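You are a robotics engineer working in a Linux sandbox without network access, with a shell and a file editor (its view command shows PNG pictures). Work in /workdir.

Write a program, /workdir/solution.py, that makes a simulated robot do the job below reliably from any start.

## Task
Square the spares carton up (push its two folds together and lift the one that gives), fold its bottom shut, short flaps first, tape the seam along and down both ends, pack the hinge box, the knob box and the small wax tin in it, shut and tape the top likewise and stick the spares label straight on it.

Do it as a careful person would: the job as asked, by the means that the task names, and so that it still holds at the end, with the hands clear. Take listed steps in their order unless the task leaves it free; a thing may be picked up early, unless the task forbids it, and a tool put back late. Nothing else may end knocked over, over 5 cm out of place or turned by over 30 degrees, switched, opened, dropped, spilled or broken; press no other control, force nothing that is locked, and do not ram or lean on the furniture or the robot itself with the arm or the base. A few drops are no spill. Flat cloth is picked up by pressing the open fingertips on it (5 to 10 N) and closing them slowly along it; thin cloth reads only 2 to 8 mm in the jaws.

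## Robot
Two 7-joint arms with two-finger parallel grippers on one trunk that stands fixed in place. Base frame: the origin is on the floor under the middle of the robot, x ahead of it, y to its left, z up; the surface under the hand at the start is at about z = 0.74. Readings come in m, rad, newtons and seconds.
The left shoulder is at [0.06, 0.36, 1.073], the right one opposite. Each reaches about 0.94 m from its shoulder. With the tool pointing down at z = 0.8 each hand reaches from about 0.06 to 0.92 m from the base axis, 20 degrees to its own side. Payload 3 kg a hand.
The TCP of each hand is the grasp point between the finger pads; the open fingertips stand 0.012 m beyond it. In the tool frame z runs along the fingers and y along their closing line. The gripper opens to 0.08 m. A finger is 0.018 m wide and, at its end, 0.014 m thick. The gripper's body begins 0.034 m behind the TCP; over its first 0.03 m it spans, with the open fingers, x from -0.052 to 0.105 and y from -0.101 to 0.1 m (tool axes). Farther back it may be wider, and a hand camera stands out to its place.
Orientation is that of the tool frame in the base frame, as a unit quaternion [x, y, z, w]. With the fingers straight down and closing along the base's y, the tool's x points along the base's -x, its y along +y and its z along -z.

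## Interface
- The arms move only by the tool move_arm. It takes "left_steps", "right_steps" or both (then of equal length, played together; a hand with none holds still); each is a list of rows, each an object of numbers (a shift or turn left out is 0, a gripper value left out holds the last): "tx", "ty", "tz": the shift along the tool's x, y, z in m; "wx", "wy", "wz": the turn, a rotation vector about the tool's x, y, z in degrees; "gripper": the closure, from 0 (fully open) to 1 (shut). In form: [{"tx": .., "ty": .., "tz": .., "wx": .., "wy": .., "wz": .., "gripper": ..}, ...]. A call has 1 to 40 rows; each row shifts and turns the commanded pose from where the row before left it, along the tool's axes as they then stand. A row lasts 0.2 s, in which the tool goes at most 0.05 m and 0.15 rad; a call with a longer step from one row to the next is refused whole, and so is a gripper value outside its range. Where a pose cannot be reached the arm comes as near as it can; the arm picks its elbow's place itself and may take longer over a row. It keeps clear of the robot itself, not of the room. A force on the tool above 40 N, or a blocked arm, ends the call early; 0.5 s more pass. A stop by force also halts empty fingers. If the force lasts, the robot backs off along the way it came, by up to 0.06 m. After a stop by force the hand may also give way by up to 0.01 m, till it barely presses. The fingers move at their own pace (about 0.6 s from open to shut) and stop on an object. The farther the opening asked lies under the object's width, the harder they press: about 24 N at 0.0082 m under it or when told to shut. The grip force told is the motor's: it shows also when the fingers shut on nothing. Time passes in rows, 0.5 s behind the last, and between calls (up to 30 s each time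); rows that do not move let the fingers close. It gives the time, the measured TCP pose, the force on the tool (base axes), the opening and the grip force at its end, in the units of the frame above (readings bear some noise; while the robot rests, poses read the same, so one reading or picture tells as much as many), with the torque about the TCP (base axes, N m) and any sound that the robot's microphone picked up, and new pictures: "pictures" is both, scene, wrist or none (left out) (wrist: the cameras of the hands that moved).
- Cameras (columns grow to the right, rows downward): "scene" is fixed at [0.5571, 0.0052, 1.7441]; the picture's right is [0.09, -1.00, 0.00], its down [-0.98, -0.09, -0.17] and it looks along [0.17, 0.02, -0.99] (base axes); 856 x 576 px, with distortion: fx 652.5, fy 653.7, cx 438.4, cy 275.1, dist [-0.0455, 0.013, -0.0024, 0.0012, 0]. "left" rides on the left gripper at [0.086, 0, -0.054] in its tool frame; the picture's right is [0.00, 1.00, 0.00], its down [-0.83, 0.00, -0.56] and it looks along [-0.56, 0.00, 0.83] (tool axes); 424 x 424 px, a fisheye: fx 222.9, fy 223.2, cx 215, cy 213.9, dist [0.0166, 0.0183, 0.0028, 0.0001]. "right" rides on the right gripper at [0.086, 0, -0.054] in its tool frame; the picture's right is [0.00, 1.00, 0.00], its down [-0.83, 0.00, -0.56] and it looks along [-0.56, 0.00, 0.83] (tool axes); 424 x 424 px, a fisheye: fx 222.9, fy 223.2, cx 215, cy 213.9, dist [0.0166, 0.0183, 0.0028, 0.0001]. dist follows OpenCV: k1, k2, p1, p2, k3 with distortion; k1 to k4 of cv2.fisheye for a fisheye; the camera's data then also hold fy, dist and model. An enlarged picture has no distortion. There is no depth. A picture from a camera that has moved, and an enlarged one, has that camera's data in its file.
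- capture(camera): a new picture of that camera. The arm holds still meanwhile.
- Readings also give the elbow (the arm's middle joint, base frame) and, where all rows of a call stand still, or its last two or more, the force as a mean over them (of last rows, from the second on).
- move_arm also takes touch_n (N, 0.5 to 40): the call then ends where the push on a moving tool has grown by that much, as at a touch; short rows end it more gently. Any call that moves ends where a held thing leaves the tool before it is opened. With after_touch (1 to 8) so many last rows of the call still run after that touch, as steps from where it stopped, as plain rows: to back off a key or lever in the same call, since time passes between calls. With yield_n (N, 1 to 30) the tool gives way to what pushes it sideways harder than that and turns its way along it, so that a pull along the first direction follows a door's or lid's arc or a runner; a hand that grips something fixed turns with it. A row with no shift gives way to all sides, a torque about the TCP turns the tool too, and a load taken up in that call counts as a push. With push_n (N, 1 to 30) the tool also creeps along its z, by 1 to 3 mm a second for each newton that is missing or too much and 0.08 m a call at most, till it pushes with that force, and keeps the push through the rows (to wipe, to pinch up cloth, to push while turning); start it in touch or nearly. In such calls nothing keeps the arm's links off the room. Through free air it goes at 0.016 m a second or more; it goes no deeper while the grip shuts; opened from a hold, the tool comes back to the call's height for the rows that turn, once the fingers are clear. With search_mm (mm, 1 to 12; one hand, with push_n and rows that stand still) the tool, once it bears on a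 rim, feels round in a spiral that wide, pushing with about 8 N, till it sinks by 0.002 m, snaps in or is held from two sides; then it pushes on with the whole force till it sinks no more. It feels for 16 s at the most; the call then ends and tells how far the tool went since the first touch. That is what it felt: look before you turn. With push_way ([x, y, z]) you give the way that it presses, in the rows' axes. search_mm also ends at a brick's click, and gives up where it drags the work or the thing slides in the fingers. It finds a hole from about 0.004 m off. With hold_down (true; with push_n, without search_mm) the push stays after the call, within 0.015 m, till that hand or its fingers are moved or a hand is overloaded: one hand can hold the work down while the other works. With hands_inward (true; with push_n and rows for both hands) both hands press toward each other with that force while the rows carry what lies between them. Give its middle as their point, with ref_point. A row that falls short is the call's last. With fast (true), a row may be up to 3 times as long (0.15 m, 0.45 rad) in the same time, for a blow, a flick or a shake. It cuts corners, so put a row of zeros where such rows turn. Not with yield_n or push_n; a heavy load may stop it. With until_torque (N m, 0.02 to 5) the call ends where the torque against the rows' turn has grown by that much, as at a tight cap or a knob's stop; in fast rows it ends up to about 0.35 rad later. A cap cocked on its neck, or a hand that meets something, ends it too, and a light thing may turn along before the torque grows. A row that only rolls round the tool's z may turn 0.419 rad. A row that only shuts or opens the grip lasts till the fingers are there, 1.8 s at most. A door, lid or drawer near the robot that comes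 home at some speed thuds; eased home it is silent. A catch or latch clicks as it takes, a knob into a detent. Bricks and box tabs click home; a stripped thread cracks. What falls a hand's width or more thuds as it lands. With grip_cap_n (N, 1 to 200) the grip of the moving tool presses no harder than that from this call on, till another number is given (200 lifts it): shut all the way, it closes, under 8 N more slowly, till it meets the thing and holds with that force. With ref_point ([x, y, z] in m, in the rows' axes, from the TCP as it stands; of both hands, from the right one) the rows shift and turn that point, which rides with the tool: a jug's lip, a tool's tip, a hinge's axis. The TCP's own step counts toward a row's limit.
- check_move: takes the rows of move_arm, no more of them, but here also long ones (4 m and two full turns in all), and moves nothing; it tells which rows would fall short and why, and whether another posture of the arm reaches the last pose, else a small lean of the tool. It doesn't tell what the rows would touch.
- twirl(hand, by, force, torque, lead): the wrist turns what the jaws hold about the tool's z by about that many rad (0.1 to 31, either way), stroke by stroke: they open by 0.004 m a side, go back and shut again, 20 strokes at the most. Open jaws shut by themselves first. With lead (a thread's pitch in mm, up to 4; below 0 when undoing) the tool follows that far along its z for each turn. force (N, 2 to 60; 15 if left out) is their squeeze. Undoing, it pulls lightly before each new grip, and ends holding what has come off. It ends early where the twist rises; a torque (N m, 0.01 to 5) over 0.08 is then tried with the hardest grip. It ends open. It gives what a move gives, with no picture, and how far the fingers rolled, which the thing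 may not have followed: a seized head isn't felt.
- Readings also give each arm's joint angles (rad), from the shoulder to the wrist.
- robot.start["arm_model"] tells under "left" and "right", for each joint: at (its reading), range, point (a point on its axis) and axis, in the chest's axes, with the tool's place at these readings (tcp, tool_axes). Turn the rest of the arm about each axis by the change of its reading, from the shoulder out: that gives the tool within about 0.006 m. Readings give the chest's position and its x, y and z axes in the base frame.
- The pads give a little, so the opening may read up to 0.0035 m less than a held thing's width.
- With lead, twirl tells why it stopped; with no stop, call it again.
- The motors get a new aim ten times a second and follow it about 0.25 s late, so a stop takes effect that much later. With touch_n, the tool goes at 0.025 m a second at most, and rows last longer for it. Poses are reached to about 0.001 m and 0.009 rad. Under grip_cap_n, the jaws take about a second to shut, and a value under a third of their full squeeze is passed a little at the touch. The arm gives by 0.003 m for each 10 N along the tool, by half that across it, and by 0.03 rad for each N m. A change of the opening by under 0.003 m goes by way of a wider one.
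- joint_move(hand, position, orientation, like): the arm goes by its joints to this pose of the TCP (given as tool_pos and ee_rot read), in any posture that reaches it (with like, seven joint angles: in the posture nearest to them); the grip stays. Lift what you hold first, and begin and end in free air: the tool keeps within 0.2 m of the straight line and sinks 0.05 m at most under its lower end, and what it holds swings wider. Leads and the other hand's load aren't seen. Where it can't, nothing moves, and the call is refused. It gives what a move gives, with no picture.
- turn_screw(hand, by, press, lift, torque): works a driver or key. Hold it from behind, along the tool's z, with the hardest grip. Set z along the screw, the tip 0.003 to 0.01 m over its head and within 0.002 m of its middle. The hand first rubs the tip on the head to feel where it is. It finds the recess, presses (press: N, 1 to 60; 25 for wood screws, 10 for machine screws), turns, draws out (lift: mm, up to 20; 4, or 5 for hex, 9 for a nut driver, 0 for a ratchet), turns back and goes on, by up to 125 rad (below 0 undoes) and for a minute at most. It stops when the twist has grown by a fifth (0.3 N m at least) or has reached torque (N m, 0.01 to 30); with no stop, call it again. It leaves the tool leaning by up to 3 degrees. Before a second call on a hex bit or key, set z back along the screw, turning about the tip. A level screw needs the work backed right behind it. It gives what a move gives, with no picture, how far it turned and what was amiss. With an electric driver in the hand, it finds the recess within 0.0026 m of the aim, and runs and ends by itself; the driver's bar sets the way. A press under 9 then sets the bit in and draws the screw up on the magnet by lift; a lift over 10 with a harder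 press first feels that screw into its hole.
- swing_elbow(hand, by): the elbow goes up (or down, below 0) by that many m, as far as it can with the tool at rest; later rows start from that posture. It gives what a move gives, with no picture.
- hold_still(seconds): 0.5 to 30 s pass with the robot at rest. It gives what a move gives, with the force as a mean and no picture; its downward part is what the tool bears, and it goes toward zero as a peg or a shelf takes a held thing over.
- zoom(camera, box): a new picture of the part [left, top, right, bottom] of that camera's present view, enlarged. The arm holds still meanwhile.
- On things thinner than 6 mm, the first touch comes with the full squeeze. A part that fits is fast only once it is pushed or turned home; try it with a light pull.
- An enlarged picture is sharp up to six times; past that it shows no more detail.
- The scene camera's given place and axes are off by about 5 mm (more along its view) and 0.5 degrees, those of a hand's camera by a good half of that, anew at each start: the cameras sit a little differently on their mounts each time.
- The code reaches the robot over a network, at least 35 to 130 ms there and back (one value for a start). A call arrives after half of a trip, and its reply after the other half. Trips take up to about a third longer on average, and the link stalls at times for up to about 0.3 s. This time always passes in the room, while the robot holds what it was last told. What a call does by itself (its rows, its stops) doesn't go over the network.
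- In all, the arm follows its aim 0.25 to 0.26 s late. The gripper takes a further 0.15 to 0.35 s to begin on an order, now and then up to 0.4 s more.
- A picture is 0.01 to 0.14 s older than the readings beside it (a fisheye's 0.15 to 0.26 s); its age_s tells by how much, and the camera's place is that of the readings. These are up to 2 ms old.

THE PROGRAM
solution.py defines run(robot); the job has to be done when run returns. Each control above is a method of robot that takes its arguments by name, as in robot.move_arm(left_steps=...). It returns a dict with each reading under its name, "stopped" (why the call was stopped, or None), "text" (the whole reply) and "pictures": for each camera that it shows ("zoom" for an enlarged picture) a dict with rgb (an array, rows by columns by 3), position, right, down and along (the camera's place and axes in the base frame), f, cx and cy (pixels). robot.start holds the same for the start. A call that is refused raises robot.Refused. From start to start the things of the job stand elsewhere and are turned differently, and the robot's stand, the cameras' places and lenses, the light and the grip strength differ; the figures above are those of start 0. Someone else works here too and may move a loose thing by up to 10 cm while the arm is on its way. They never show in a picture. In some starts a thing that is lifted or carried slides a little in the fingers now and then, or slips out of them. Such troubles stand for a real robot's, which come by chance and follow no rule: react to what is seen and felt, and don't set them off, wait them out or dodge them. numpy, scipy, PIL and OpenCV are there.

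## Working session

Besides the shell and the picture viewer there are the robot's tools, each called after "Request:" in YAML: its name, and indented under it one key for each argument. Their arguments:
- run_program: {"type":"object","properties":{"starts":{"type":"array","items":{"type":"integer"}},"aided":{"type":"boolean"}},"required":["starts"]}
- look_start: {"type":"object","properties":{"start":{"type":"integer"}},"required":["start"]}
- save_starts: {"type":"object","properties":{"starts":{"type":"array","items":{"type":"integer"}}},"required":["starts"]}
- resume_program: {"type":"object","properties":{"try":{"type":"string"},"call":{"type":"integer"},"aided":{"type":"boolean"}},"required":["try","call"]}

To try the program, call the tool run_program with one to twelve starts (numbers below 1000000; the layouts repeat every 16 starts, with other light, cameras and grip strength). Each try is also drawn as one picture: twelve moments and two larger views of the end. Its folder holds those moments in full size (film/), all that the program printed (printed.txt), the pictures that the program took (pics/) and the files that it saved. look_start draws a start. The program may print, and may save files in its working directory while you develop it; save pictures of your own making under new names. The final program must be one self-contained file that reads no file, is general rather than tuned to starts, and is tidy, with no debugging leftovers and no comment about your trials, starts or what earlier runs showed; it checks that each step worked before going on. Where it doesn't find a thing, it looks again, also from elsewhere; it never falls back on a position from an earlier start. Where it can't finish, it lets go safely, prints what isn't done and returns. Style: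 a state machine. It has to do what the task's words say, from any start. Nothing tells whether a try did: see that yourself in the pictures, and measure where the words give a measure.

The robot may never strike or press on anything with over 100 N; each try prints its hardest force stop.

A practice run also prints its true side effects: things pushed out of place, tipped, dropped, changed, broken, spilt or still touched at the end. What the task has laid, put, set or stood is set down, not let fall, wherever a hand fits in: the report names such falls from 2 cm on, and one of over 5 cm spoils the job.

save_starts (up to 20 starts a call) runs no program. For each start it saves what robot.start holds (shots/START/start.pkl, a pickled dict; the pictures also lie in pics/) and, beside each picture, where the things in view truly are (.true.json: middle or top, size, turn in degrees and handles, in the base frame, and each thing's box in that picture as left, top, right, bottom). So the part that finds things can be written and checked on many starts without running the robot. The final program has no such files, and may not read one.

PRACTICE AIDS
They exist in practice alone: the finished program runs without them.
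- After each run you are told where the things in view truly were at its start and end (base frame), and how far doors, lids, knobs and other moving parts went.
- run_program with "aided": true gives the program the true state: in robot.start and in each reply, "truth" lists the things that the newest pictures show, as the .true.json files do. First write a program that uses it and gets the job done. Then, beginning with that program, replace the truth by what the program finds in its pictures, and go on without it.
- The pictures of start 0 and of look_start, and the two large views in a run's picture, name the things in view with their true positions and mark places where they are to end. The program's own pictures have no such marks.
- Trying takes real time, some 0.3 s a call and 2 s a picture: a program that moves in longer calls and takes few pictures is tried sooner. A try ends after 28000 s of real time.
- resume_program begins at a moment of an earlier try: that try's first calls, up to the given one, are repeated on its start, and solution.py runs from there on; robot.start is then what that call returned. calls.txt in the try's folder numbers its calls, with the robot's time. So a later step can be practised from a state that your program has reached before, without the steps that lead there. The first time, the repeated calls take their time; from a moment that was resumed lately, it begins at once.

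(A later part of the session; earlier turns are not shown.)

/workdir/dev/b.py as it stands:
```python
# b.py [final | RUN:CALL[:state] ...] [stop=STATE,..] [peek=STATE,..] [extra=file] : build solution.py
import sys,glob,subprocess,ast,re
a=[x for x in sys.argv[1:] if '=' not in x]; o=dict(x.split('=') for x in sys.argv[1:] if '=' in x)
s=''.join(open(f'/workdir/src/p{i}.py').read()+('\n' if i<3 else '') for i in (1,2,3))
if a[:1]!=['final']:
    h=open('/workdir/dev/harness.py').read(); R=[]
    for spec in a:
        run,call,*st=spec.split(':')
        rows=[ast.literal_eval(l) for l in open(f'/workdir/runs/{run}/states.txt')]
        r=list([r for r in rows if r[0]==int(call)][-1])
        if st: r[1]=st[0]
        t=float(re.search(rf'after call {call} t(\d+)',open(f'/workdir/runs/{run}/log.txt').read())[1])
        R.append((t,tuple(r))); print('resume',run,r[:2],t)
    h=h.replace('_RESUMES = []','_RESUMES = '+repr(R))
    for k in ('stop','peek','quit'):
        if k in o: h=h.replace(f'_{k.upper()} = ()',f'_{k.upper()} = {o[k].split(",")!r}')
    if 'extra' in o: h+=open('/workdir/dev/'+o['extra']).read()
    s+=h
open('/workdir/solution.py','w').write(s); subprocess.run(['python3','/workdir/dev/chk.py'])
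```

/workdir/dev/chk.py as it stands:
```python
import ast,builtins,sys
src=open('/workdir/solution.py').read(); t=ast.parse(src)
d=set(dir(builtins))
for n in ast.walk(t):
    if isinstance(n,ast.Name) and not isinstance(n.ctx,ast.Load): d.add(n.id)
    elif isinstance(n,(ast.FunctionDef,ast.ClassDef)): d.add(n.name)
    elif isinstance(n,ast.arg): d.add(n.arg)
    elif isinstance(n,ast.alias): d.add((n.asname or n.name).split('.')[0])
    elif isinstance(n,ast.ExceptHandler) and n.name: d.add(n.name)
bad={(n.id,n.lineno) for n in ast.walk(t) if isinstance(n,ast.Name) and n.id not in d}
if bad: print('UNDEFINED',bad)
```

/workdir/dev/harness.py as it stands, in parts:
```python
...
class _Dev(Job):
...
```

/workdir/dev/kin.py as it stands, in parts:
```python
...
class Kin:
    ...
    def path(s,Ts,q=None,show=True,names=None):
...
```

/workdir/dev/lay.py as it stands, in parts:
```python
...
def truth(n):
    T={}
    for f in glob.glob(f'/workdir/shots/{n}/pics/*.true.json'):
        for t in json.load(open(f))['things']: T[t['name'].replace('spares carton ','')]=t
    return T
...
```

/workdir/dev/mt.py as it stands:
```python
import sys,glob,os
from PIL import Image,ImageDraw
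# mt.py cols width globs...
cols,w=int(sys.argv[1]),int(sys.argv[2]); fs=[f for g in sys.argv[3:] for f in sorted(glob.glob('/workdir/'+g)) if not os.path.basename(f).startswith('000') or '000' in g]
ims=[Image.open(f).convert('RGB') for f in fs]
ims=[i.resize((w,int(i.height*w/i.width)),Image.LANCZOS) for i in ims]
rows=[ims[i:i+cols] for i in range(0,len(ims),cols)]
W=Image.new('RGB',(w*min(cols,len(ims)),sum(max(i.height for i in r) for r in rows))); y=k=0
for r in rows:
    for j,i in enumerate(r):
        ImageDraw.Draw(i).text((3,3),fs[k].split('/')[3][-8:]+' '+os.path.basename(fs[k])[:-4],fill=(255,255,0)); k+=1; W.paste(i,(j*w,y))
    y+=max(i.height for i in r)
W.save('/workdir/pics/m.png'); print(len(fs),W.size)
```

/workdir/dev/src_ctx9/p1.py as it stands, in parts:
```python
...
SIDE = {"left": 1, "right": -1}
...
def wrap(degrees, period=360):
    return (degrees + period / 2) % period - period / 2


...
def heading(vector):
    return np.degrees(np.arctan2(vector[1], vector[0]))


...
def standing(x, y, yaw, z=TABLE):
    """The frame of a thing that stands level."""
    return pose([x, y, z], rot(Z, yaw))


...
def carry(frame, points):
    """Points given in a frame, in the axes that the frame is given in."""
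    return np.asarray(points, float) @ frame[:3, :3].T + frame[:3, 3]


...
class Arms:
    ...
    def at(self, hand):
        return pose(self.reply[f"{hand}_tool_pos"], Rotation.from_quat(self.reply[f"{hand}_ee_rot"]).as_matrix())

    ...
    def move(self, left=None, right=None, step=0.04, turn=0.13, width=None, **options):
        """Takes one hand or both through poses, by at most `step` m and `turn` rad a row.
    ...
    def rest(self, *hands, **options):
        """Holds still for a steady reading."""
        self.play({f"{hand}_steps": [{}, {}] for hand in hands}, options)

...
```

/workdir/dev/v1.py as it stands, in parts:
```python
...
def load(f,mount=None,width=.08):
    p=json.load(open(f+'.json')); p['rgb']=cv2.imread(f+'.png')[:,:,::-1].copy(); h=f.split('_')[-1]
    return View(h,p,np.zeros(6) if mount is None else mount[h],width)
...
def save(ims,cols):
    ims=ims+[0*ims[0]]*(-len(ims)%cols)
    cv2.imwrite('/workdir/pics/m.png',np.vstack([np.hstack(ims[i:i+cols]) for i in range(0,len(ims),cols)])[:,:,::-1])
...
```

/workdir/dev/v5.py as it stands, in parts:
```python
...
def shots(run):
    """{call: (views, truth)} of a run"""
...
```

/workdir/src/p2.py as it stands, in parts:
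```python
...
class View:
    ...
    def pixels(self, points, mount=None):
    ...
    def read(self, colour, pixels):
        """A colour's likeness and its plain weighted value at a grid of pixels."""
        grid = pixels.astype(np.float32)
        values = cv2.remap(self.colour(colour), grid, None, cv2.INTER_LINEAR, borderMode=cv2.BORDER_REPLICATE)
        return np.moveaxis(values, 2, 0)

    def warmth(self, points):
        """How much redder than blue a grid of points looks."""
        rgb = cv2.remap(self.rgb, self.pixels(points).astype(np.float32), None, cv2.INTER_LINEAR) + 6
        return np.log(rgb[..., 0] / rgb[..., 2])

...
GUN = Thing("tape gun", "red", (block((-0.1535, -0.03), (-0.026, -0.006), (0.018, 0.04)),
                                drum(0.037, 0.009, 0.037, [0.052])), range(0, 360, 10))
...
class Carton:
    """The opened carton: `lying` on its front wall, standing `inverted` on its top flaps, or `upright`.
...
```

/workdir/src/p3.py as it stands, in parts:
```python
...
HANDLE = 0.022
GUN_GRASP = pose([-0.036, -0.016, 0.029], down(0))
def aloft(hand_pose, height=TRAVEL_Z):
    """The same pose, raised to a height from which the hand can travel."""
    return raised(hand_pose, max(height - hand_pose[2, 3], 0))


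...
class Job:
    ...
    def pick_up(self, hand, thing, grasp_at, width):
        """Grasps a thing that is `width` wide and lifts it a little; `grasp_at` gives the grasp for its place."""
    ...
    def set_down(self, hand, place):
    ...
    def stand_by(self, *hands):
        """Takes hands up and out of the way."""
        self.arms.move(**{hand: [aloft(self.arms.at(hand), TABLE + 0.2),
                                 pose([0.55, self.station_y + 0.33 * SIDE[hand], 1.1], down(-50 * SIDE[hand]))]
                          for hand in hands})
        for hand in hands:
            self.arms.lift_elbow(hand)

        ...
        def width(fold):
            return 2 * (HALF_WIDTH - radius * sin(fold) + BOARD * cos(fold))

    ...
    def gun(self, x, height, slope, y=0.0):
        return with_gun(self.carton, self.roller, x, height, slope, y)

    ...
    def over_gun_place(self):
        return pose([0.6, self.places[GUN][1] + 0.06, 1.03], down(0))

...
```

```bash
cd /workdir; python3 - <<'E'
import pickle
T=pickle.load(open('/workdir/runs/047_start256/truth.pkl','rb'))
print({t['name'] for n,ts in T for t in ts if 'carton' not in t['name']})
E
python3 dev/lg.py 047_start256 165 190 | grep -v "^fit" | sed 's/\[left_still.*//; s/<logged[:0-9]*//' | cut -c1-130
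```

```text
{'hinge box', 'label feeder', 'spares label', 'knob box', 'red tape gun', 'small wax tin'}
165 t377 hold_shut:1237 L[.606 .044 .986] f[-.7 .1 .3] w73.8
166 t378 hold_shut:1237 L[.608 .042 .976] f[-.4 .5 1.8] w57.4
167 t380 hold_shut:1237 L[.608 .041 .967] f[-.2 .1 3.5] w42.8
168 t381 hold_shut:1237 L[.608 .042 .952] f[-1.8 -1. 6.1] w31.0
169 t383 hold_down:1244<hold_shut:1238 L[.608 .042 .938] f[-1.2 .7 8.2] w30.4
170 t385 push:248<hold_down:1245<hold_shut:1238 L[.608 .042 .938] f[-.1 .4 16.6] w30.4 
STATE fetch_gun after call 170 t385 inverted
171 t388 views<close_in:792<pick_up:861 R[.656 -.37 .889] f[-.3 .8 -.8] w80.2 
173 t392 pick_up:863<fetch_gun:1301 R[.657 -.366 .803] f[.9 -.7 .1] w43.8 
174 t394 pick_up:864<fetch_gun:1301 R[.657 -.368 .771] f[-.1 .4 .3] w43.8 
175 t396 grip<pick_up:866<fetch_gun:1301 R[.657 -.368 .772] f[.5 .3 .3] w21.9 g20 
176 t398 pick_up:871<fetch_gun:1301 R[.658 -.368 .831] f[.1 -.4 -3.9] w22.2 
177 t406 fetch_gun:1302 R[.696 -.134 1.135] f[.5 .8 -4.6] w22.2 
178 t408 fetch_gun:1302 R[.788 .041 1.144] f[-.3 .1 -4.4] w22.2 
179 t410 fetch_gun:1304 R[.78 .041 1.058] f[-.6 -.6 -3.7] w22.2 
STATE tape_far_end after call 179 t410 inverted
180 t415 push:248<meet:1259<tape_far_end:1310 R[.767 .041 1.058] f[1.8 .6 -4.4] w22.2 
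181 t416 tape_far_end:1311 R[.766 .042 1.065] f[4.1 .1 -4.9] w22.2 
182 t420 roll:1266<tape_far_end:1313 R[.753 .044 1.127] f[-.1 -.1 -4.4] w22.2 
SETBACK tape_far_end: Setback('the tape did not run')
183 t422 put_gun_back:1284<let_go:728 R[.753 .043 1.158] f[-.5 .1 -3.3] w22.2 
184 t423 put_gun_back:1285<let_go:728 L[.606 .082 1.037] f[-.5 .8 0.] w31.4
185 t429 put_gun_back:1286<let_go:728 R[.598 -.273 1.031] f[.2 .5 -5.1] w22.2
186 t435 set_down:887<put_gun_back:1288<let_go:728 R[.658 -.365 .795] f[.5 .5 -4.2] w22.2
187 t437 set_down:888<put_gun_back:1288<let_go:728 R[.656 -.368 .772] f[.4 -.8 -3.7] w22.2 TOUCH 3 (
188 t438 grip<release:882<set_down:889 R[.657 -.367 .772] f[-.2 -.4 .4] w37.9
189 t440 set_down:891<put_gun_back:1288<let_go:728 R[.658 -.369 .865] f[1.1 .3 -.3] w37.9
190 t443 let_go:731 R[.659 -.369 1.068] f[-.2 0. -.2] w37.9
```

View /workdir/runs/047_start256/film.png

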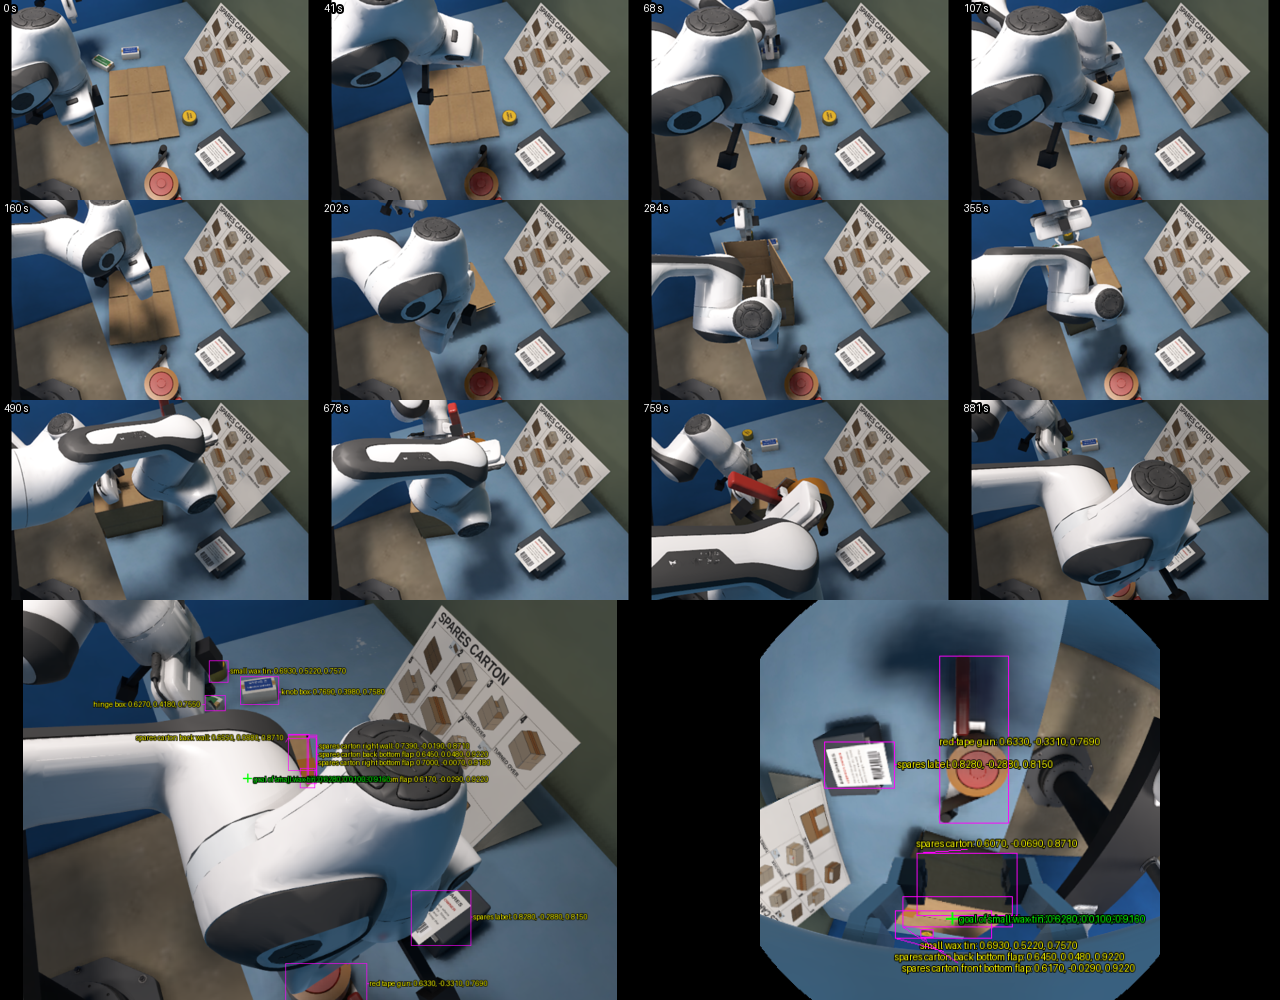

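```bash
cd /workdir; for r in 047_start256 047_start258 047_start263 047_start264 047_start266 045_start228 045_start243 036_start213 036_start208 044_start0; do echo -n "$r: "; grep -o " w[0-9.]* g[0-9]*" runs/$r/log.txt | tr -d '\n' | cut -c1-200; echo; done; for r in 036_start213 036_start208 042_start226 042_start231; do echo $r; grep -n " R\[ *0\.7[5-9]" runs/$r/log.txt | grep " w2[1-6]\." | grep -v "pick_up\|set_down\|L\[" | sed -E 's/\[left_still.*//; s/ +/ /g; s/^[0-9]+://; s/:[0-9]+//g; s/<[a-z_<]*//' | cut -c1-95 | sed -n 2,7p; done; python3 dev/tp.py 047_start256 2>&1 | cut -c1-260 | tail -8
```

```text
047_start256:  w0.0 g16 w51.9 g20 w54.8 g20 w54.7 g20 w12.9 g20 w12.7 g20 w11.9 g20 w3.3 g21 w21.9 g20 w22.3 g20 w22.2 g20 w22.4 g20 w22.2 g20 w21.9 g20

047_start258:  w54.4 g31 w3.3 g31 w2.9 g31 w22.1 g30 w51.7 g31 w47.6 g31 w0.0 g21 w0.0 g21 w0.0 g22 w0.0 g21 w0.0 g24 w54.5 g31 w3.3 g31 w3.0 g31 w21.9 g31 w21.8 g30 w11.8 g11 w3.1 g31

047_start263:  w51.7 g34 w3.3 g35 w3.1 g35 w21.9 g35 w21.7 g35 w51.7 g35 w48.0 g35 w0.2 g26 w0.2 g26 w0.2 g27 w54.2 g35 w3.4 g35 w3.5 g35 w22.1 g34 w22.1 g35 w0.3 g35

047_start264:  w51.9 g33 w48.0 g33 w3.2 g33 w3.0 g33 w21.6 g33 w22.1 g33 w22.2 g33 w51.7 g33 w51.7 g33 w0.1 g26 w47.6 g33 w0.0 g26 w0.0 g25 w0.0 g26 w0.0 g25 w0.1 g25 w0.0 g26 w54.5 g33 w2.9 g33 w3.1 g33 w22.0 g34 

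047_start266:  w51.6 g39 w54.0 g39 w3.3 g39 w3.2 g40 w21.9 g39 w51.7 g39 w47.7 g40 w0.1 g28 w0.1 g28 w0.1 g28 w54.6 g39 w3.2 g39 w3.4 g39 w22.0 g38 w0.5 g40

045_start228:  w51.7 g41 w47.6 g42 w54.8 g41 w3.4 g41 w3.0 g41 w21.9 g41 w51.5 g41 w0.2 g28 w47.5 g41 w0.2 g32 w0.2 g31 w0.2 g32 w54.1 g41 w3.1 g41 w3.0 g40 w22.0 g41 w0.6 g42

045_start243:  w54.1 g39 w3.3 g39 w2.9 g39 w21.8 g39 w51.6 g39 w0.2 g30 w47.9 g39 w0.0 g30 w0.0 g30 w0.0 g30 w54.1 g39 w3.1 g39 w3.2 g39 w21.9 g39 w0.3 g39

036_start213: 
036_start208: 
044_start0: 
036_start213
 293 t709 tape_seam R[ 0.799 -0.001 0.969] f[ 5. -0.8 -3.9] w22.3 HEARD rip
 294 t712 tape_seam R[ 0.78 -0.001 1.031] f[-0.1 -0.1 -3.5] w22.3 HEARD rip, rip
036_start208
 301 t724 tape_seam R[0.779 0.037 1.032] f[0.6 0.9 1.1] w22.0 HEARD snap, rip [hardest press of
 329 t796 fetch_label R[ 0.792 -0.294 0.844] f[0.1 0.3 0.4] w22.0 [hardest press of base, trunk
042_start226
 118 t285 fetch_gun R[0.767 0.064 1.111] f[-0.7 -0.3 -0.3] w21.9 HEARD rip TOUCH 14 
 121 t294 run_tape R[0.796 0.064 1.058] f[ 2.5 0.5 -4.7] w22.1 HEARD rip
 122 t296 roll R[0.796 0.064 1.096] f[ 3.5 -0.3 -3.8] w22.1 HEARD rip
 262 t664 fetch_gun R[0.768 0.068 1.056] f[-0.9 -0.6 -4.1] w21.9
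 263 t667 fetch_gun R[0.769 0.068 1.032] f[-0.5 1. -0.7] w21.9 HEARD rip TOUCH 15 
 267 t680 roll R[0.799 0.065 1.015] f[ 3.5 0.9 -3.7] w22.3 HEARD rip, rip
042_start231
 111 t283 fetch_gun R[0.768 0.011 1.111] f[ 0.4 -0.4 -2.7] w21.9 HEARD rip TOUCH 15 
 113 t289 fetch_gun R[0.799 0.01 1.043] f[ 1.5 -0.4 -4.9] w21.9 TOUCH 14 
 114 t291 run_tape R[0.792 0.009 1.059] f[ 4.5 -0.4 -3.5] w22.0 HEARD rip
 115 t294 roll R[0.792 0.009 1.096] f[ 4.4 -0.5 -4.2] w22.0 HEARD rip
 253 t660 fetch_gun R[0.774 0.018 1.056] f[-0.3 0.3 -4.7] w22.1
 254 t664 fetch_gun R[0.773 0.018 1.03 ] f[ 0.2 1.1 -0.8] w22.1 HEARD rip TOUCH 15 
#1 @179 inv x0.639 roller[0. 0.]: (137,-46)F-1,-4w2.2 (127,-46)F2,-4w2.2 (126,-39)F4,-5w2.2 (108,23)F-0,-4w2.2 (109,54)F-0,-3w2.2 (138,106)F0,-5w2.2
#2 @211 inv x0.640 roller[0. 0.]: (140,-48)F1,-4w2.1 (126,-47)F2,-4w2.1 (124,-40)F3,-4w2.0 (108,23)F-1,-5w2.1 (108,55)F-0,-4w2.1 (193,106)F-1,-5w2.1
#3 @243 inv x0.635 roller[0. 0.]: (140,-47)F0,-5w2.2 (126,-46)F3,-4w2.2 (124,-39)F4,-5w2.0 (108,22)F-1,-4w2.0 (109,54)F-0,-4w2.0 (215,105)F-1,-5w2.0
#4 @276 inv x0.631 roller[0. 0.]: (140,-45)F0,-4w1.9 (126,-45)F3,-4w1.9 (124,-39)F4,-4w2.0r (108,22)F0,-4w1.9 (108,11)F-0,-0w1.9r (63,11)F2,5w1.9r L17.4 (-101,3)F0,-1w2.6S (-103,57)F-0,-4w2.2 (230,106)F-0,-3w2.2
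#5 @315 inv x0.631 roller[0. 0.]: (140,-47)F0,-3w2.2 (125,-47)F1,-5w2.2 (122,-39)F4,-5w2.4 (106,23)F1,-4w1.9 (106,55)F-1,-4w1.9 (225,107)F-0,-4w1.9
#6 @347 inv x0.631 roller[0. 0.]: (140,-46)F-0,-4w1.9 (125,-46)F2,-3w1.9 (125,-38)F4,-5w1.9 (107,23)F0,-4w1.9 (108,54)F0,-4w1.9 (225,106)F0,-5w1.9
```

```bash
cd /workdir; sed -n 1,30p dev/v1.py | cut -c1-220; cat dev/v5.py | cut -c1-220 | head -24
```

```text
import sys,json,glob,time
exec(open('/workdir/src/p1.py').read()+open('/workdir/src/p2.py').read())
np.set_printoptions(precision=1,suppress=True,linewidth=170)
def load(f,mount=None,width=.08):
    p=json.load(open(f+'.json')); p['rgb']=cv2.imread(f+'.png')[:,:,::-1].copy(); h=f.split('_')[-1]
    return View(h,p,np.zeros(6) if mount is None else mount[h],width)
def err(p,t,per=360): return np.r_[(p[:2]-t[:2])*1000,wrap(p[2]-t[2],per)]
def draw(v,colour,solids,reach=3,s=2,crop=None):
    im=cv2.resize(v.picture['rgb'],None,fx=s,fy=s,interpolation=cv2.INTER_CUBIC); f,g,sh=v.outline(solids); c=np.concatenate(solids)
    px=v.pixels(c[f]+sh*(c[g]-c[f]))
    for p in px: cv2.circle(im,tuple(np.int32((p+.5)*s)),1,(255,0,255),-1)
    for p in v.match(colour,solids,reach).edges: cv2.circle(im,tuple(np.int32((p+.5)*s)),1,(0,255,0),-1)
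    if crop:
        m=np.int32(np.clip((px.min(0)+px.max(0))/2*s-crop/2,0,424*s-crop)); im=im[m[1]:m[1]+crop,m[0]:m[0]+crop]
    return im
def save(ims,cols):
    ims=ims+[0*ims[0]]*(-len(ims)%cols)
    cv2.imwrite('/workdir/pics/m.png',np.vstack([np.hstack(ims[i:i+cols]) for i in range(0,len(ims),cols)])[:,:,::-1])
if __name__=='__main__':
  for d in sorted(glob.glob('/workdir/runs/028*')):
    T=json.load(open(d+'/truth.json')); M={h:np.zeros(6) for h in SIDE}
    V={k:[load(f'{d}/pics/{k:03d}_{h}',M) for h in SIDE] for k in (2,5,8,10,13)}
    i=T['spares carton inside']; c=np.array(i['top'])+rot(Z,i['yaw']+90)@[.045,-.08,0]; ft=np.array([c[0],c[1],i['yaw']+90])
    t0=time.time(); p,s=FLAT.search(V[2]); print(d[-8:],'flat',err(p,ft),'%.2f %.1fs'%(s,time.time()-t0),end=' ')
    n,s=fit(V[2]+V[5]+V[8],'card',FLAT.model,[*p,*[0]*12],[.02,.02,5]+([.002]*3+[.004]*3)*2,(6,4,3,3),True)
    print('cal',err(n,ft),'%.2f'%s,n[3:]*1000)
    for h,m in zip(SIDE,n[3:].reshape(2,6)): M[h][:]=m
    for th,nm,per,more in ((HINGES,'hinge box',180,[(13,0)]),(KNOBS,'knob box',180,[(10,0)]),(TIN,'small wax tin',1e-9,[]),(GUN,'red tape gun',360,[(10,1)]),(LABEL,'spares label',360,[(13,1)])):
        t=np.array([*T[nm]['centre'][:2],T[nm]['yaw']]); t0=time.time(); p,s=th.search(V[2]); o=f'   {nm[:5]} {err(p,t,per)} {s:.2f} {time.time()-t0:.1f}s'
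        for k,j in more: q,s=th.fit([V[k][j]],p); o+=f' near {err(q,t,per)} {s:.2f}'
from v1 import *
import re,ast,pickle,os
def shots(run):
    """{call: (views, truth)} of a run"""
    d=f'/workdir/runs/{run}'; rows=[ast.literal_eval(l) for l in open(d+'/states.txt')]
    M=dict(dict((a[1],b) for a,b in rows[-1][2][1])['mounts'][1] and [(a[1],np.array(b[1])) for a,b in dict((a[1],b) for a,b in rows[-1][2][1])['mounts'][1]])
    calls=[(int(m[1]),dict(zip(re.findall(r' ([LR])\[',l),map(float,re.findall(r' w(-?[\d.]+)',l))))) for l in open(d+'/log.txt') if (m:=re.match(r'  (\d+) t\d+ rest:\d+<views',l))]
    fs=sorted({os.path.basename(f)[:-4] for f in glob.glob(d+'/pics/*.png')},key=lambda f:(int(f.split('_')[0]),f)); ks=sorted({int(f.split('_')[0]) for f in fs})[1:]
    T=dict(pickle.load(open(d+'/truth.pkl','rb'))) if os.path.exists(d+'/truth.pkl') else {}
    return {n:([load(f'{d}/pics/{f}',M,w[f.split('_')[1][0].upper()]/1000) for f in fs if int(f.split('_')[0])==k and 'scene' not in f and f.split('_')[1][0].upper() in w],{t['name'].replace('spares carton ',''):t for t 
```

```bash
cd /workdir/dev; cat > tv.py <<'E'
# tv.py GLOB.. : top of the carton seen from above after each taping (rectified with the true place)
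from v5 import *
ims=[]
for d in sorted(f for g in sys.argv[1:] for f in glob.glob('/workdir/runs/'+g)):
    run=os.path.basename(d); S=shots(run); log=open(d+'/log.txt').read()
    for m in re.finditer(r'STATE (?:check_tape|tape_seam) after call (\d+) t\d+ (\w+)',log):
        if 'tape_seam' in m[0] and 'SETBACK tape_seam' not in log[m.end():m.end()+1500]: continue
        n=min(k for k in S if k>int(m[1]) and len(S[k][0])==2 and 'inside' in S[k][1] and S[k][0][0].position[1]<.3); V,T=S[n]; I=T['inside']
        C=Carton(m[2],*I['top'][:2],wrap(I['yaw'],180)); xs,ys=np.meshgrid(np.arange(.125,-.125,-.001),np.arange(.06,-.06,-.001),indexing='ij')
        P=carry(C.frame,np.stack([xs,ys,0*xs+C.top],-1))
        im=np.mean([cv2.remap(v.rgb,v.pixels(P).astype(np.float32),None,cv2.INTER_LINEAR) for v in V],0); im=np.uint8(np.clip(im*170/im.mean(),0,255)).copy()
        w=np.mean([v.warmth(P) for v in V],0); o=''
        for r in (35,125,215):
            t=w[r-5:r+5].mean(0); k=t>np.median(np.r_[t[:12],t[-12:]])+.25; o+=f" {(60-np.where(k)[0].mean()) if k.any() else np.nan:.0f}/{k.sum()}"
        print(run,m[2][:3],'tape centre/width far,mid,near:',o)
        cv2.putText(im,run[-3:]+m[2][:3],(2,10),0,.4,(0,0,255)); im[::6,60]=0; ims.append(im)
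save(ims,10)
E
python3 tv.py '047*' '045_start2[24]*'
```

```text
045_start228 inv tape centre/width far,mid,near:  -0/48 0/49 0/48
045_start228 upr tape centre/width far,mid,near:  0/49 0/49 0/48
045_start243 inv tape centre/width far,mid,near:  -0/48 0/49 0/49
045_start243 upr tape centre/width far,mid,near:  0/48 0/48 0/48
045_start249 inv tape centre/width far,mid,near:  -0/48 0/49 0/48
045_start249 upr tape centre/width far,mid,near:  -0/48 -0/48 -0/48
047_start256 inv tape centre/width far,mid,near:  0/49 nan/0 -42/20
047_start258 inv tape centre/width far,mid,near:  -1/85 -42/35 nan/0
047_start258 upr tape centre/width far,mid,near:  2/48 2/48 0/48
047_start261 inv tape centre/width far,mid,near:  2/50 2/50 0/49
047_start262 inv tape centre/width far,mid,near:  1/49 1/49 -1/49
047_start262 upr tape centre/width far,mid,near:  1/49 0/49 -1/49
047_start263 inv tape centre/width far,mid,near:  -0/48 0/48 1/47
047_start263 upr tape centre/width far,mid,near:  -0/48 0/47 0/47
047_start264 inv tape centre/width far,mid,near:  0/49 1/49 0/48
047_start264 upr tape centre/width far,mid,near:  0/50 1/49 2/48
047_start266 inv tape centre/width far,mid,near:  0/49 0/48 0/48
047_start266 upr tape centre/width far,mid,near:  0/49 0/49 -0/48
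```

View /workdir/pics/m.png

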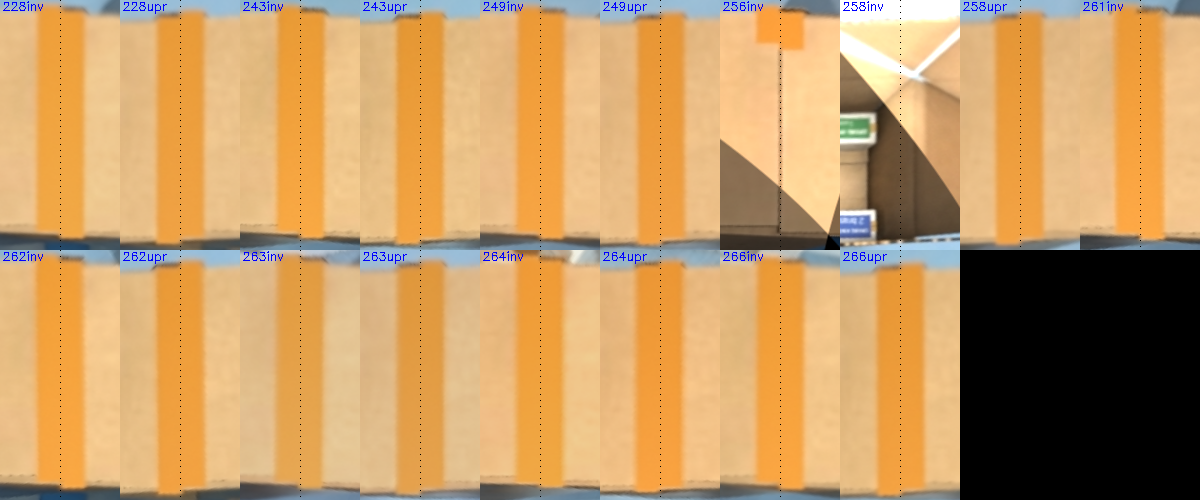

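```bash
cd /workdir
cat > dev/x5.py <<'E'

def _gun(s, tag):
    a = s.arms; a.rest("right", pictures="wrist")
    T = {t["name"]: t for t in a.reply.get("truth") or []}
    t = T.get("red tape gun")
    G = a.at("right") @ np.linalg.inv(GUN_GRASP)
    print(f"  P {tag} t{a.reply['time']:.0f} w{a.width('right')*1000:.1f}", t and (np.round(carry(np.linalg.inv(G), t["centre"]) * 1000, 1), t["yaw"], t["tilt"], t["foot_top_z"]), f"hand yaw {heading(G[:3,0]):.0f}", file=_log)

def _try(s):
    a = s.arms
    s.carton = Carton("inverted", 0.64, s.station_y, 0)
    s.stand_by(*SIDE)
    s.pick_up("right", GUN, lambda place: standing(*place) @ GUN_GRASP, HANDLE)
    _gun(s, "lifted")
    a.rest("right"); a.rest("right"); a.rest("right")
    _gun(s, "waited")
    a.move(right=[aloft(a.at("right"), 0.97), s.over_gun_place()], step=0.03, turn=0.1)
    _gun(s, "over")
    a.move(right=[s.gun(0.145, 0.06, 45, -0.2)], step=0.03, turn=0.1)
    _gun(s, "45")
    a.move(right=[s.gun(0.145, 0.04, 80)], step=0.03, turn=0.1)
    _gun(s, "80")
    a.move(right=[s.gun(0.145, 0.06, 45, -0.2), s.over_gun_place()], step=0.03, turn=0.1)
    _gun(s, "back")
    s.set_down("right", s.places[GUN])
    return None
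_try.__name__ = "clear_space"
_Dev.clear_space = _try
E
python3 dev/b.py extra=x5.py
```

```text
(no output)
```

Request:
run_program:
  starts: [256,258,228]
  aided: true

```text
start 256: the program ran to its end; ended at 70 s after 30 calls; force stops 0; side effects: none; picture: runs/048_start256/film.png
truly, at the start (base frame, m): hinge box middle [0.613, 0.335, 0.755], turned 121.0 degrees; spares carton inside top [0.677, 0.153, 0.823], turned -107.0 degrees; knob box middle [0.754, 0.341, 0.758], turned 162.0 degrees; small wax tin middle [0.837, -0.102, 0.757], turned 72.0 degrees; spares label middle [0.828, -0.288, 0.815], turned -80.0 degrees; spares carton left bottom flap middle [0.645, 0.195, 0.748], turned to 0.0 degrees (shut 90.0, open 0.0); spares carton front bottom flap middle [0.632, 0.167, 0.742], turned to 0.0 degrees (shut 90.0, open 0.0); spares carton right bottom flap middle [0.582, -0.016, 0.745], turned to -0.0 degrees (shut 90.0, open 0.0); red tape gun middle [0.639, -0.333, 0.769], turned 92.0 degrees; spares carton back bottom flap middle [0.586, 0.014, 0.751], turned to 0.0 degrees (shut 90.0, open 0.0); spares carton right wall middle [0.665, -0.042, 0.745], turned to 2.0 degrees (shut 90.0, open 0.0); spares carton left wall middle [0.728, 0.169, 0.748], turned to 2.0 degrees (shut 90.0, open 0.0); spares carton back wall middle [0.674, -0.013, 0.751], turned to 178.0 degrees (shut 90.0, open 0.0); spares carton right top flap middle [0.749, -0.066, 0.745], turned to -0.0 degrees (shut 90.0, open 0.0); spares carton back top flap middle [0.761, -0.039, 0.751], turned to 0.0 degrees (shut 90.0, open 0.0); spares carton left top flap middle [0.812, 0.144, 0.748], turned to 0.0 degrees (shut 90.0, open 0.0)
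truly, at the end (base frame, m): hinge box middle [0.613, 0.335, 0.755], turned 121.0 degrees; spares carton inside top [0.677, 0.153, 0.823], turned -107.0 degrees; knob box middle [0.754, 0.341, 0.758], turned 162.0 degrees; small wax tin middle [0.837, -0.102, 0.757], turned 72.0 degrees; spares label middle [0.828, -0.288, 0.815], turned -80.0 degrees; red tape gun middle [0.64, -0.334, 0.769], turned 93.0 degrees; label feeder middle [0.854, -0.284, 0.777], turned -80.0 degrees; spares carton right top flap middle [0.749, -0.066, 0.745], turned to -0.0 degrees (shut 90.0, open 0.0); spares carton right wall middle [0.665, -0.042, 0.745], turned to 2.0 degrees (shut 90.0, open 0.0); spares carton back top flap middle [0.761, -0.039, 0.751], turned to 0.0 degrees (shut 90.0, open 0.0); spares carton back wall middle [0.674, -0.013, 0.751], turned to 178.0 degrees (shut 90.0, open 0.0); spares carton right bottom flap middle [0.582, -0.016, 0.745], turned to -0.0 degrees (shut 90.0, open 0.0); spares carton back bottom flap middle [0.586, 0.014, 0.751], turned to 0.0 degrees (shut 90.0, open 0.0); spares carton left bottom flap middle [0.645, 0.195, 0.748], turned to 0.0 degrees (shut 90.0, open 0.0); spares carton front bottom flap middle [0.632, 0.167, 0.742], turned to 0.0 degrees (shut 90.0, open 0.0)
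truly, parts that move: spares carton left bottom flap turns from 90 (shut) to 0 (open) degrees: 0 at the start, 0 to 0 on the way, 0 at the end; spares carton front bottom flap turns from 90 (shut) to 0 (open) degrees: 0 at the start, 0 to 0 on the way, 0 at the end; spares carton right bottom flap turns from 90 (shut) to 0 (open) degrees: -0 at the start, -0 to -0 on the way, -0 at the end; spares carton back bottom flap turns from 90 (shut) to 0 (open) degrees: 0 at the start, 0 to 0 on the way, 0 at the end; spares carton right wall turns from 90 (shut) to 0 (open) degrees: 2 at the start, 2 to 2 on the way, 2 at the end; spares carton left wall turns from 90 (shut) to 0 (open) degrees: 2 at the start, 2 to 2 on the way, 2 at the end; spares carton back wall turns from 90 (shut) to 0 (open) degrees: 178 at the start, 178 to 178 on the way, 178 at the end; spares carton right top flap turns from 90 (shut) to 0 (open) degrees: -0 at the start, -0 to -0 on the way, -0 at the end
Not done: square the carton up, fold the bottom shut, tape the bottom, pack the carton, fold the top shut, tape the top, stick the label on.

start 258: the program ran to its end; ended at 71 s after 30 calls; force stops 0; side effects: none; picture: runs/048_start258/film.png
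truly, at the start (base frame, m): hinge box middle [0.819, 0.532, 0.755], turned 165.0 degrees; spares carton inside top [0.593, 0.238, 0.823], turned -79.0 degrees; knob box middle [0.64, 0.465, 0.758], turned 95.0 degrees; small wax tin middle [0.909, 0.137, 0.757], turned 179.0 degrees; spares label middle [0.787, -0.238, 0.815], turned -95.0 degrees; spares carton back bottom flap middle [0.576, 0.072, 0.751], turned to 0.0 degrees (shut 90.0, open 0.0); spares carton right bottom flap middle [0.586, 0.043, 0.745], turned to -0.0 degrees (shut 90.0, open 0.0); spares carton back wall middle [0.666, 0.089, 0.751], turned to 178.0 degrees (shut 90.0, open 0.0); spares carton right wall middle [0.672, 0.059, 0.745], turned to 2.0 degrees (shut 90.0, open 0.0); spares carton front bottom flap middle [0.547, 0.229, 0.742], turned to 0.0 degrees (shut 90.0, open 0.0); spares carton left bottom flap middle [0.545, 0.26, 0.748], turned to 0.0 degrees (shut 90.0, open 0.0); spares carton right top flap middle [0.758, 0.076, 0.745], turned to -0.0 degrees (shut 90.0, open 0.0); spares carton back top flap middle [0.756, 0.106, 0.751], turned to 0.0 degrees (shut 90.0, open 0.0); spares carton left wall middle [0.631, 0.276, 0.748], turned to 2.0 degrees (shut 90.0, open 0.0); red tape gun middle [0.65, -0.315, 0.769], turned 94.0 degrees; spares carton front top flap middle [0.726, 0.263, 0.742], turned to 0.0 degrees (shut 90.0, open 0.0)
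truly, at the end (base frame, m): spares carton middle [0.637, 0.246, 0.742], turned -79.0 degrees; hinge box middle [0.819, 0.532, 0.755], turned 165.0 degrees; spares carton inside top [0.593, 0.238, 0.823], turned -79.0 degrees; knob box middle [0.64, 0.465, 0.758], turned 95.0 degrees; small wax tin middle [0.909, 0.137, 0.757], turned 179.0 degrees; spares label middle [0.787, -0.238, 0.815], turned -95.0 degrees; red tape gun middle [0.647, -0.316, 0.769], turned 96.0 degrees; label feeder middle [0.813, -0.24, 0.777], turned -95.0 degrees; spares carton left bottom flap middle [0.545, 0.26, 0.748], turned to 0.0 degrees (shut 90.0, open 0.0); spares carton left wall middle [0.631, 0.276, 0.748], turned to 2.0 degrees (shut 90.0, open 0.0); spares carton right bottom flap middle [0.586, 0.043, 0.745], turned to -0.0 degrees (shut 90.0, open 0.0); spares carton left top flap middle [0.717, 0.292, 0.748], turned to 0.0 degrees (shut 90.0, open 0.0); spares carton front bottom flap middle [0.547, 0.229, 0.742], turned to 0.0 degrees (shut 90.0, open 0.0); spares carton right wall middle [0.672, 0.059, 0.745], turned to 2.0 degrees (shut 90.0, open 0.0); spares carton front top flap middle [0.726, 0.263, 0.742], turned to 0.0 degrees (shut 90.0, open 0.0); spares carton back bottom flap middle [0.576, 0.072, 0.751], turned to 0.0 degrees (shut 90.0, open 0.0)
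truly, parts that move: spares carton back bottom flap turns from 90 (shut) to 0 (open) degrees: 0 at the start, 0 to 0 on the way, 0 at the end; spares carton right bottom flap turns from 90 (shut) to 0 (open) degrees: -0 at the start, -0 to -0 on the way, -0 at the end; spares carton back wall turns from 90 (shut) to 0 (open) degrees: 178 at the start, 178 to 178 on the way, 178 at the end; spares carton right wall turns from 90 (shut) to 0 (open) degrees: 2 at the start, 2 to 2 on the way, 2 at the end; spares carton front bottom flap turns from 90 (shut) to 0 (open) degrees: 0 at the start, 0 to 0 on the way, 0 at the end; spares carton left bottom flap turns from 90 (shut) to 0 (open) degrees: 0 at the start, 0 to 0 on the way, 0 at the end; spares carton right top flap turns from 90 (shut) to 0 (open) degrees: -0 at the start, -0 to -0 on the way, -0 at the end; spares carton back top flap turns from 90 (shut) to 0 (open) degrees: 0 at the start, 0 to 0 on the way, 0 at the end
Not done: square the carton up, fold the bottom shut, tape the bottom, pack the carton, fold the top shut, tape the top, stick the label on.

start 228: the program ran to its end; ended at 69 s after 30 calls; force stops 0; side effects: none; picture: runs/048_start228/film.png
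truly, at the start (base frame, m): spares carton middle [0.725, 0.113, 0.742], turned -102.0 degrees; hinge box middle [0.773, 0.31, 0.755], turned 36.0 degrees; spares carton inside top [0.681, 0.123, 0.823], turned -102.0 degrees; knob box middle [0.664, 0.305, 0.758], turned 88.0 degrees; small wax tin middle [0.919, 0.23, 0.757], turned 129.0 degrees; spares label middle [0.844, -0.282, 0.815], turned -99.0 degrees; spares carton right bottom flap middle [0.6, -0.054, 0.745], turned to -0.0 degrees (shut 90.0, open 0.0); spares carton left bottom flap middle [0.646, 0.161, 0.748], turned to 0.0 degrees (shut 90.0, open 0.0); spares carton back bottom flap middle [0.602, -0.024, 0.751], turned to 0.0 degrees (shut 90.0, open 0.0); spares carton front bottom flap middle [0.636, 0.133, 0.742], turned to 0.0 degrees (shut 90.0, open 0.0); spares carton back wall middle [0.691, -0.043, 0.751], turned to 178.0 degrees (shut 90.0, open 0.0); spares carton left wall middle [0.731, 0.143, 0.748], turned to 2.0 degrees (shut 90.0, open 0.0); spares carton back top flap middle [0.781, -0.062, 0.751], turned to 0.0 degrees (shut 90.0, open 0.0); red tape gun middle [0.696, -0.385, 0.769], turned 80.0 degrees; label feeder middle [0.87, -0.286, 0.777], turned -99.0 degrees; spares carton left top flap middle [0.817, 0.124, 0.748], turned to 0.0 degrees (shut 90.0, open 0.0)
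truly, at the end (base frame, m): spares carton middle [0.725, 0.113, 0.742], turned -102.0 degrees; hinge box middle [0.773, 0.31, 0.755], turned 36.0 degrees; spares carton inside top [0.681, 0.123, 0.823], turned -102.0 degrees; knob box middle [0.664, 0.305, 0.758], turned 88.0 degrees; small wax tin middle [0.919, 0.23, 0.757], turned 129.0 degrees; spares label middle [0.844, -0.282, 0.815], turned -99.0 degrees; red tape gun middle [0.699, -0.385, 0.769], turned 81.0 degrees; label feeder middle [0.87, -0.286, 0.777], turned -99.0 degrees; spares carton right top flap middle [0.77, -0.091, 0.745], turned to -0.0 degrees (shut 90.0, open 0.0); spares carton right wall middle [0.685, -0.073, 0.745], turned to 2.0 degrees (shut 90.0, open 0.0); spares carton back top flap middle [0.781, -0.062, 0.751], turned to 0.0 degrees (shut 90.0, open 0.0); spares carton back wall middle [0.691, -0.043, 0.751], turned to 178.0 degrees (shut 90.0, open 0.0); spares carton left bottom flap middle [0.646, 0.161, 0.748], turned to 0.0 degrees (shut 90.0, open 0.0); spares carton back bottom flap middle [0.602, -0.024, 0.751], turned to 0.0 degrees (shut 90.0, open 0.0); spares carton front bottom flap middle [0.636, 0.133, 0.742], turned to 0.0 degrees (shut 90.0, open 0.0); spares carton left wall middle [0.731, 0.143, 0.748], turned to 2.0 degrees (shut 90.0, open 0.0)
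truly, parts that move: spares carton right bottom flap turns from 90 (shut) to 0 (open) degrees: -0 at the start, -0 to -0 on the way, -0 at the end; spares carton left bottom flap turns from 90 (shut) to 0 (open) degrees: 0 at the start, 0 to 0 on the way, 0 at the end; spares carton back bottom flap turns from 90 (shut) to 0 (open) degrees: 0 at the start, 0 to 0 on the way, 0 at the end; spares carton front bottom flap turns from 90 (shut) to 0 (open) degrees: 0 at the start, 0 to 0 on the way, 0 at the end; spares carton back wall turns from 90 (shut) to 0 (open) degrees: 178 at the start, 178 to 178 on the way, 178 at the end; spares carton left wall turns from 90 (shut) to 0 (open) degrees: 2 at the start, 2 to 2 on the way, 2 at the end; spares carton back top flap turns from 90 (shut) to 0 (open) degrees: 0 at the start, 0 to 0 on the way, 0 at the end; spares carton left top flap turns from 90 (shut) to 0 (open) degrees: 0 at the start, 0 to 0 on the way, 0 at the end
Not done: square the carton up, fold the bottom shut, tape the bottom, pack the carton, fold the top shut, tape the top, stick the label on.
```

```bash
cd /workdir; grep "^  P " runs/048_*/log.txt | sed 's/runs.048_start//; s/log.txt//; s/array//'; python3 dev/mt.py 3 424 'runs/048_start256/pics/0[12]*_right.png'
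```

```text
228/:  P lifted t32 w21.9 (([-0.6,  1.3, 29.8]), 81.0, 0, [0.799, 0.858]) hand yaw 81
228/:  P waited t36 w21.9 (([-0.7,  1.3, 29.8]), 81.0, 0, [0.799, 0.858]) hand yaw 81
228/:  P over t42 w21.9 (([-1.2,  1.1, 29.5]), 0.0, 0, [1.002, 1.062]) hand yaw 0
228/:  P 45 t48 w21.9 (([-1.2,  1.5, 29.8]), 0.0, 90, [0.966, 1.272]) hand yaw -0
228/:  P 80 t51 w21.9 (([-0.5,  1.2, 29.8]), -1.0, 90, [0.95, 1.274]) hand yaw -0
228/:  P back t58 w21.9 (([-0.8,  1.4, 29.5]), 0.0, 0, [1.001, 1.06]) hand yaw 0
256/:  P lifted t33 w21.9 (([-0.6,  1.4, 27.7]), 93.0, 1, [0.794, 0.859]) hand yaw 93
256/:  P waited t37 w21.9 (([-0.6,  1.4, 27.7]), 93.0, 1, [0.794, 0.859]) hand yaw 93
256/:  P over t43 w21.9 (([-0.5,  1.2, 27.1]), 0.0, 1, [0.997, 1.063]) hand yaw -0
256/:  P 45 t48 w21.9 (([-0.5,  1.2, 27. ]), 2.0, 91, [0.968, 1.274]) hand yaw 0
256/:  P 80 t52 w21.9 (([-0.5,  1.7, 26.9]), 6.0, 91, [0.949, 1.274]) hand yaw -1
256/:  P back t59 w21.9 (([-0.5,  1.2, 27. ]), 0.0, 2, [0.993, 1.061]) hand yaw 0
258/:  P lifted t33 w21.8 (([-1.4,  1.6, 27.7]), 96.0, 0, [0.799, 0.858]) hand yaw 96
258/:  P waited t37 w21.8 (([-1.4,  1.6, 27.6]), 96.0, 0, [0.799, 0.858]) hand yaw 96
258/:  P over t44 w21.8 (([-1.8,  1.1, 27.8]), 0.0, 1, [0.998, 1.059]) hand yaw 0
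258/:  P 45 t49 w21.8 (([-1.7,  1.6, 26.9]), 2.0, 91, [0.967, 1.274]) hand yaw -0
258/:  P 80 t53 w21.8 (([-1.4,  1.8, 26.5]), 9.0, 91, [0.95, 1.276]) hand yaw -1
258/:  P back t60 w21.8 (([-1.3,  1.4, 27.4]), 0.0, 2, [0.993, 1.062]) hand yaw -0
5 (1272, 848)
```

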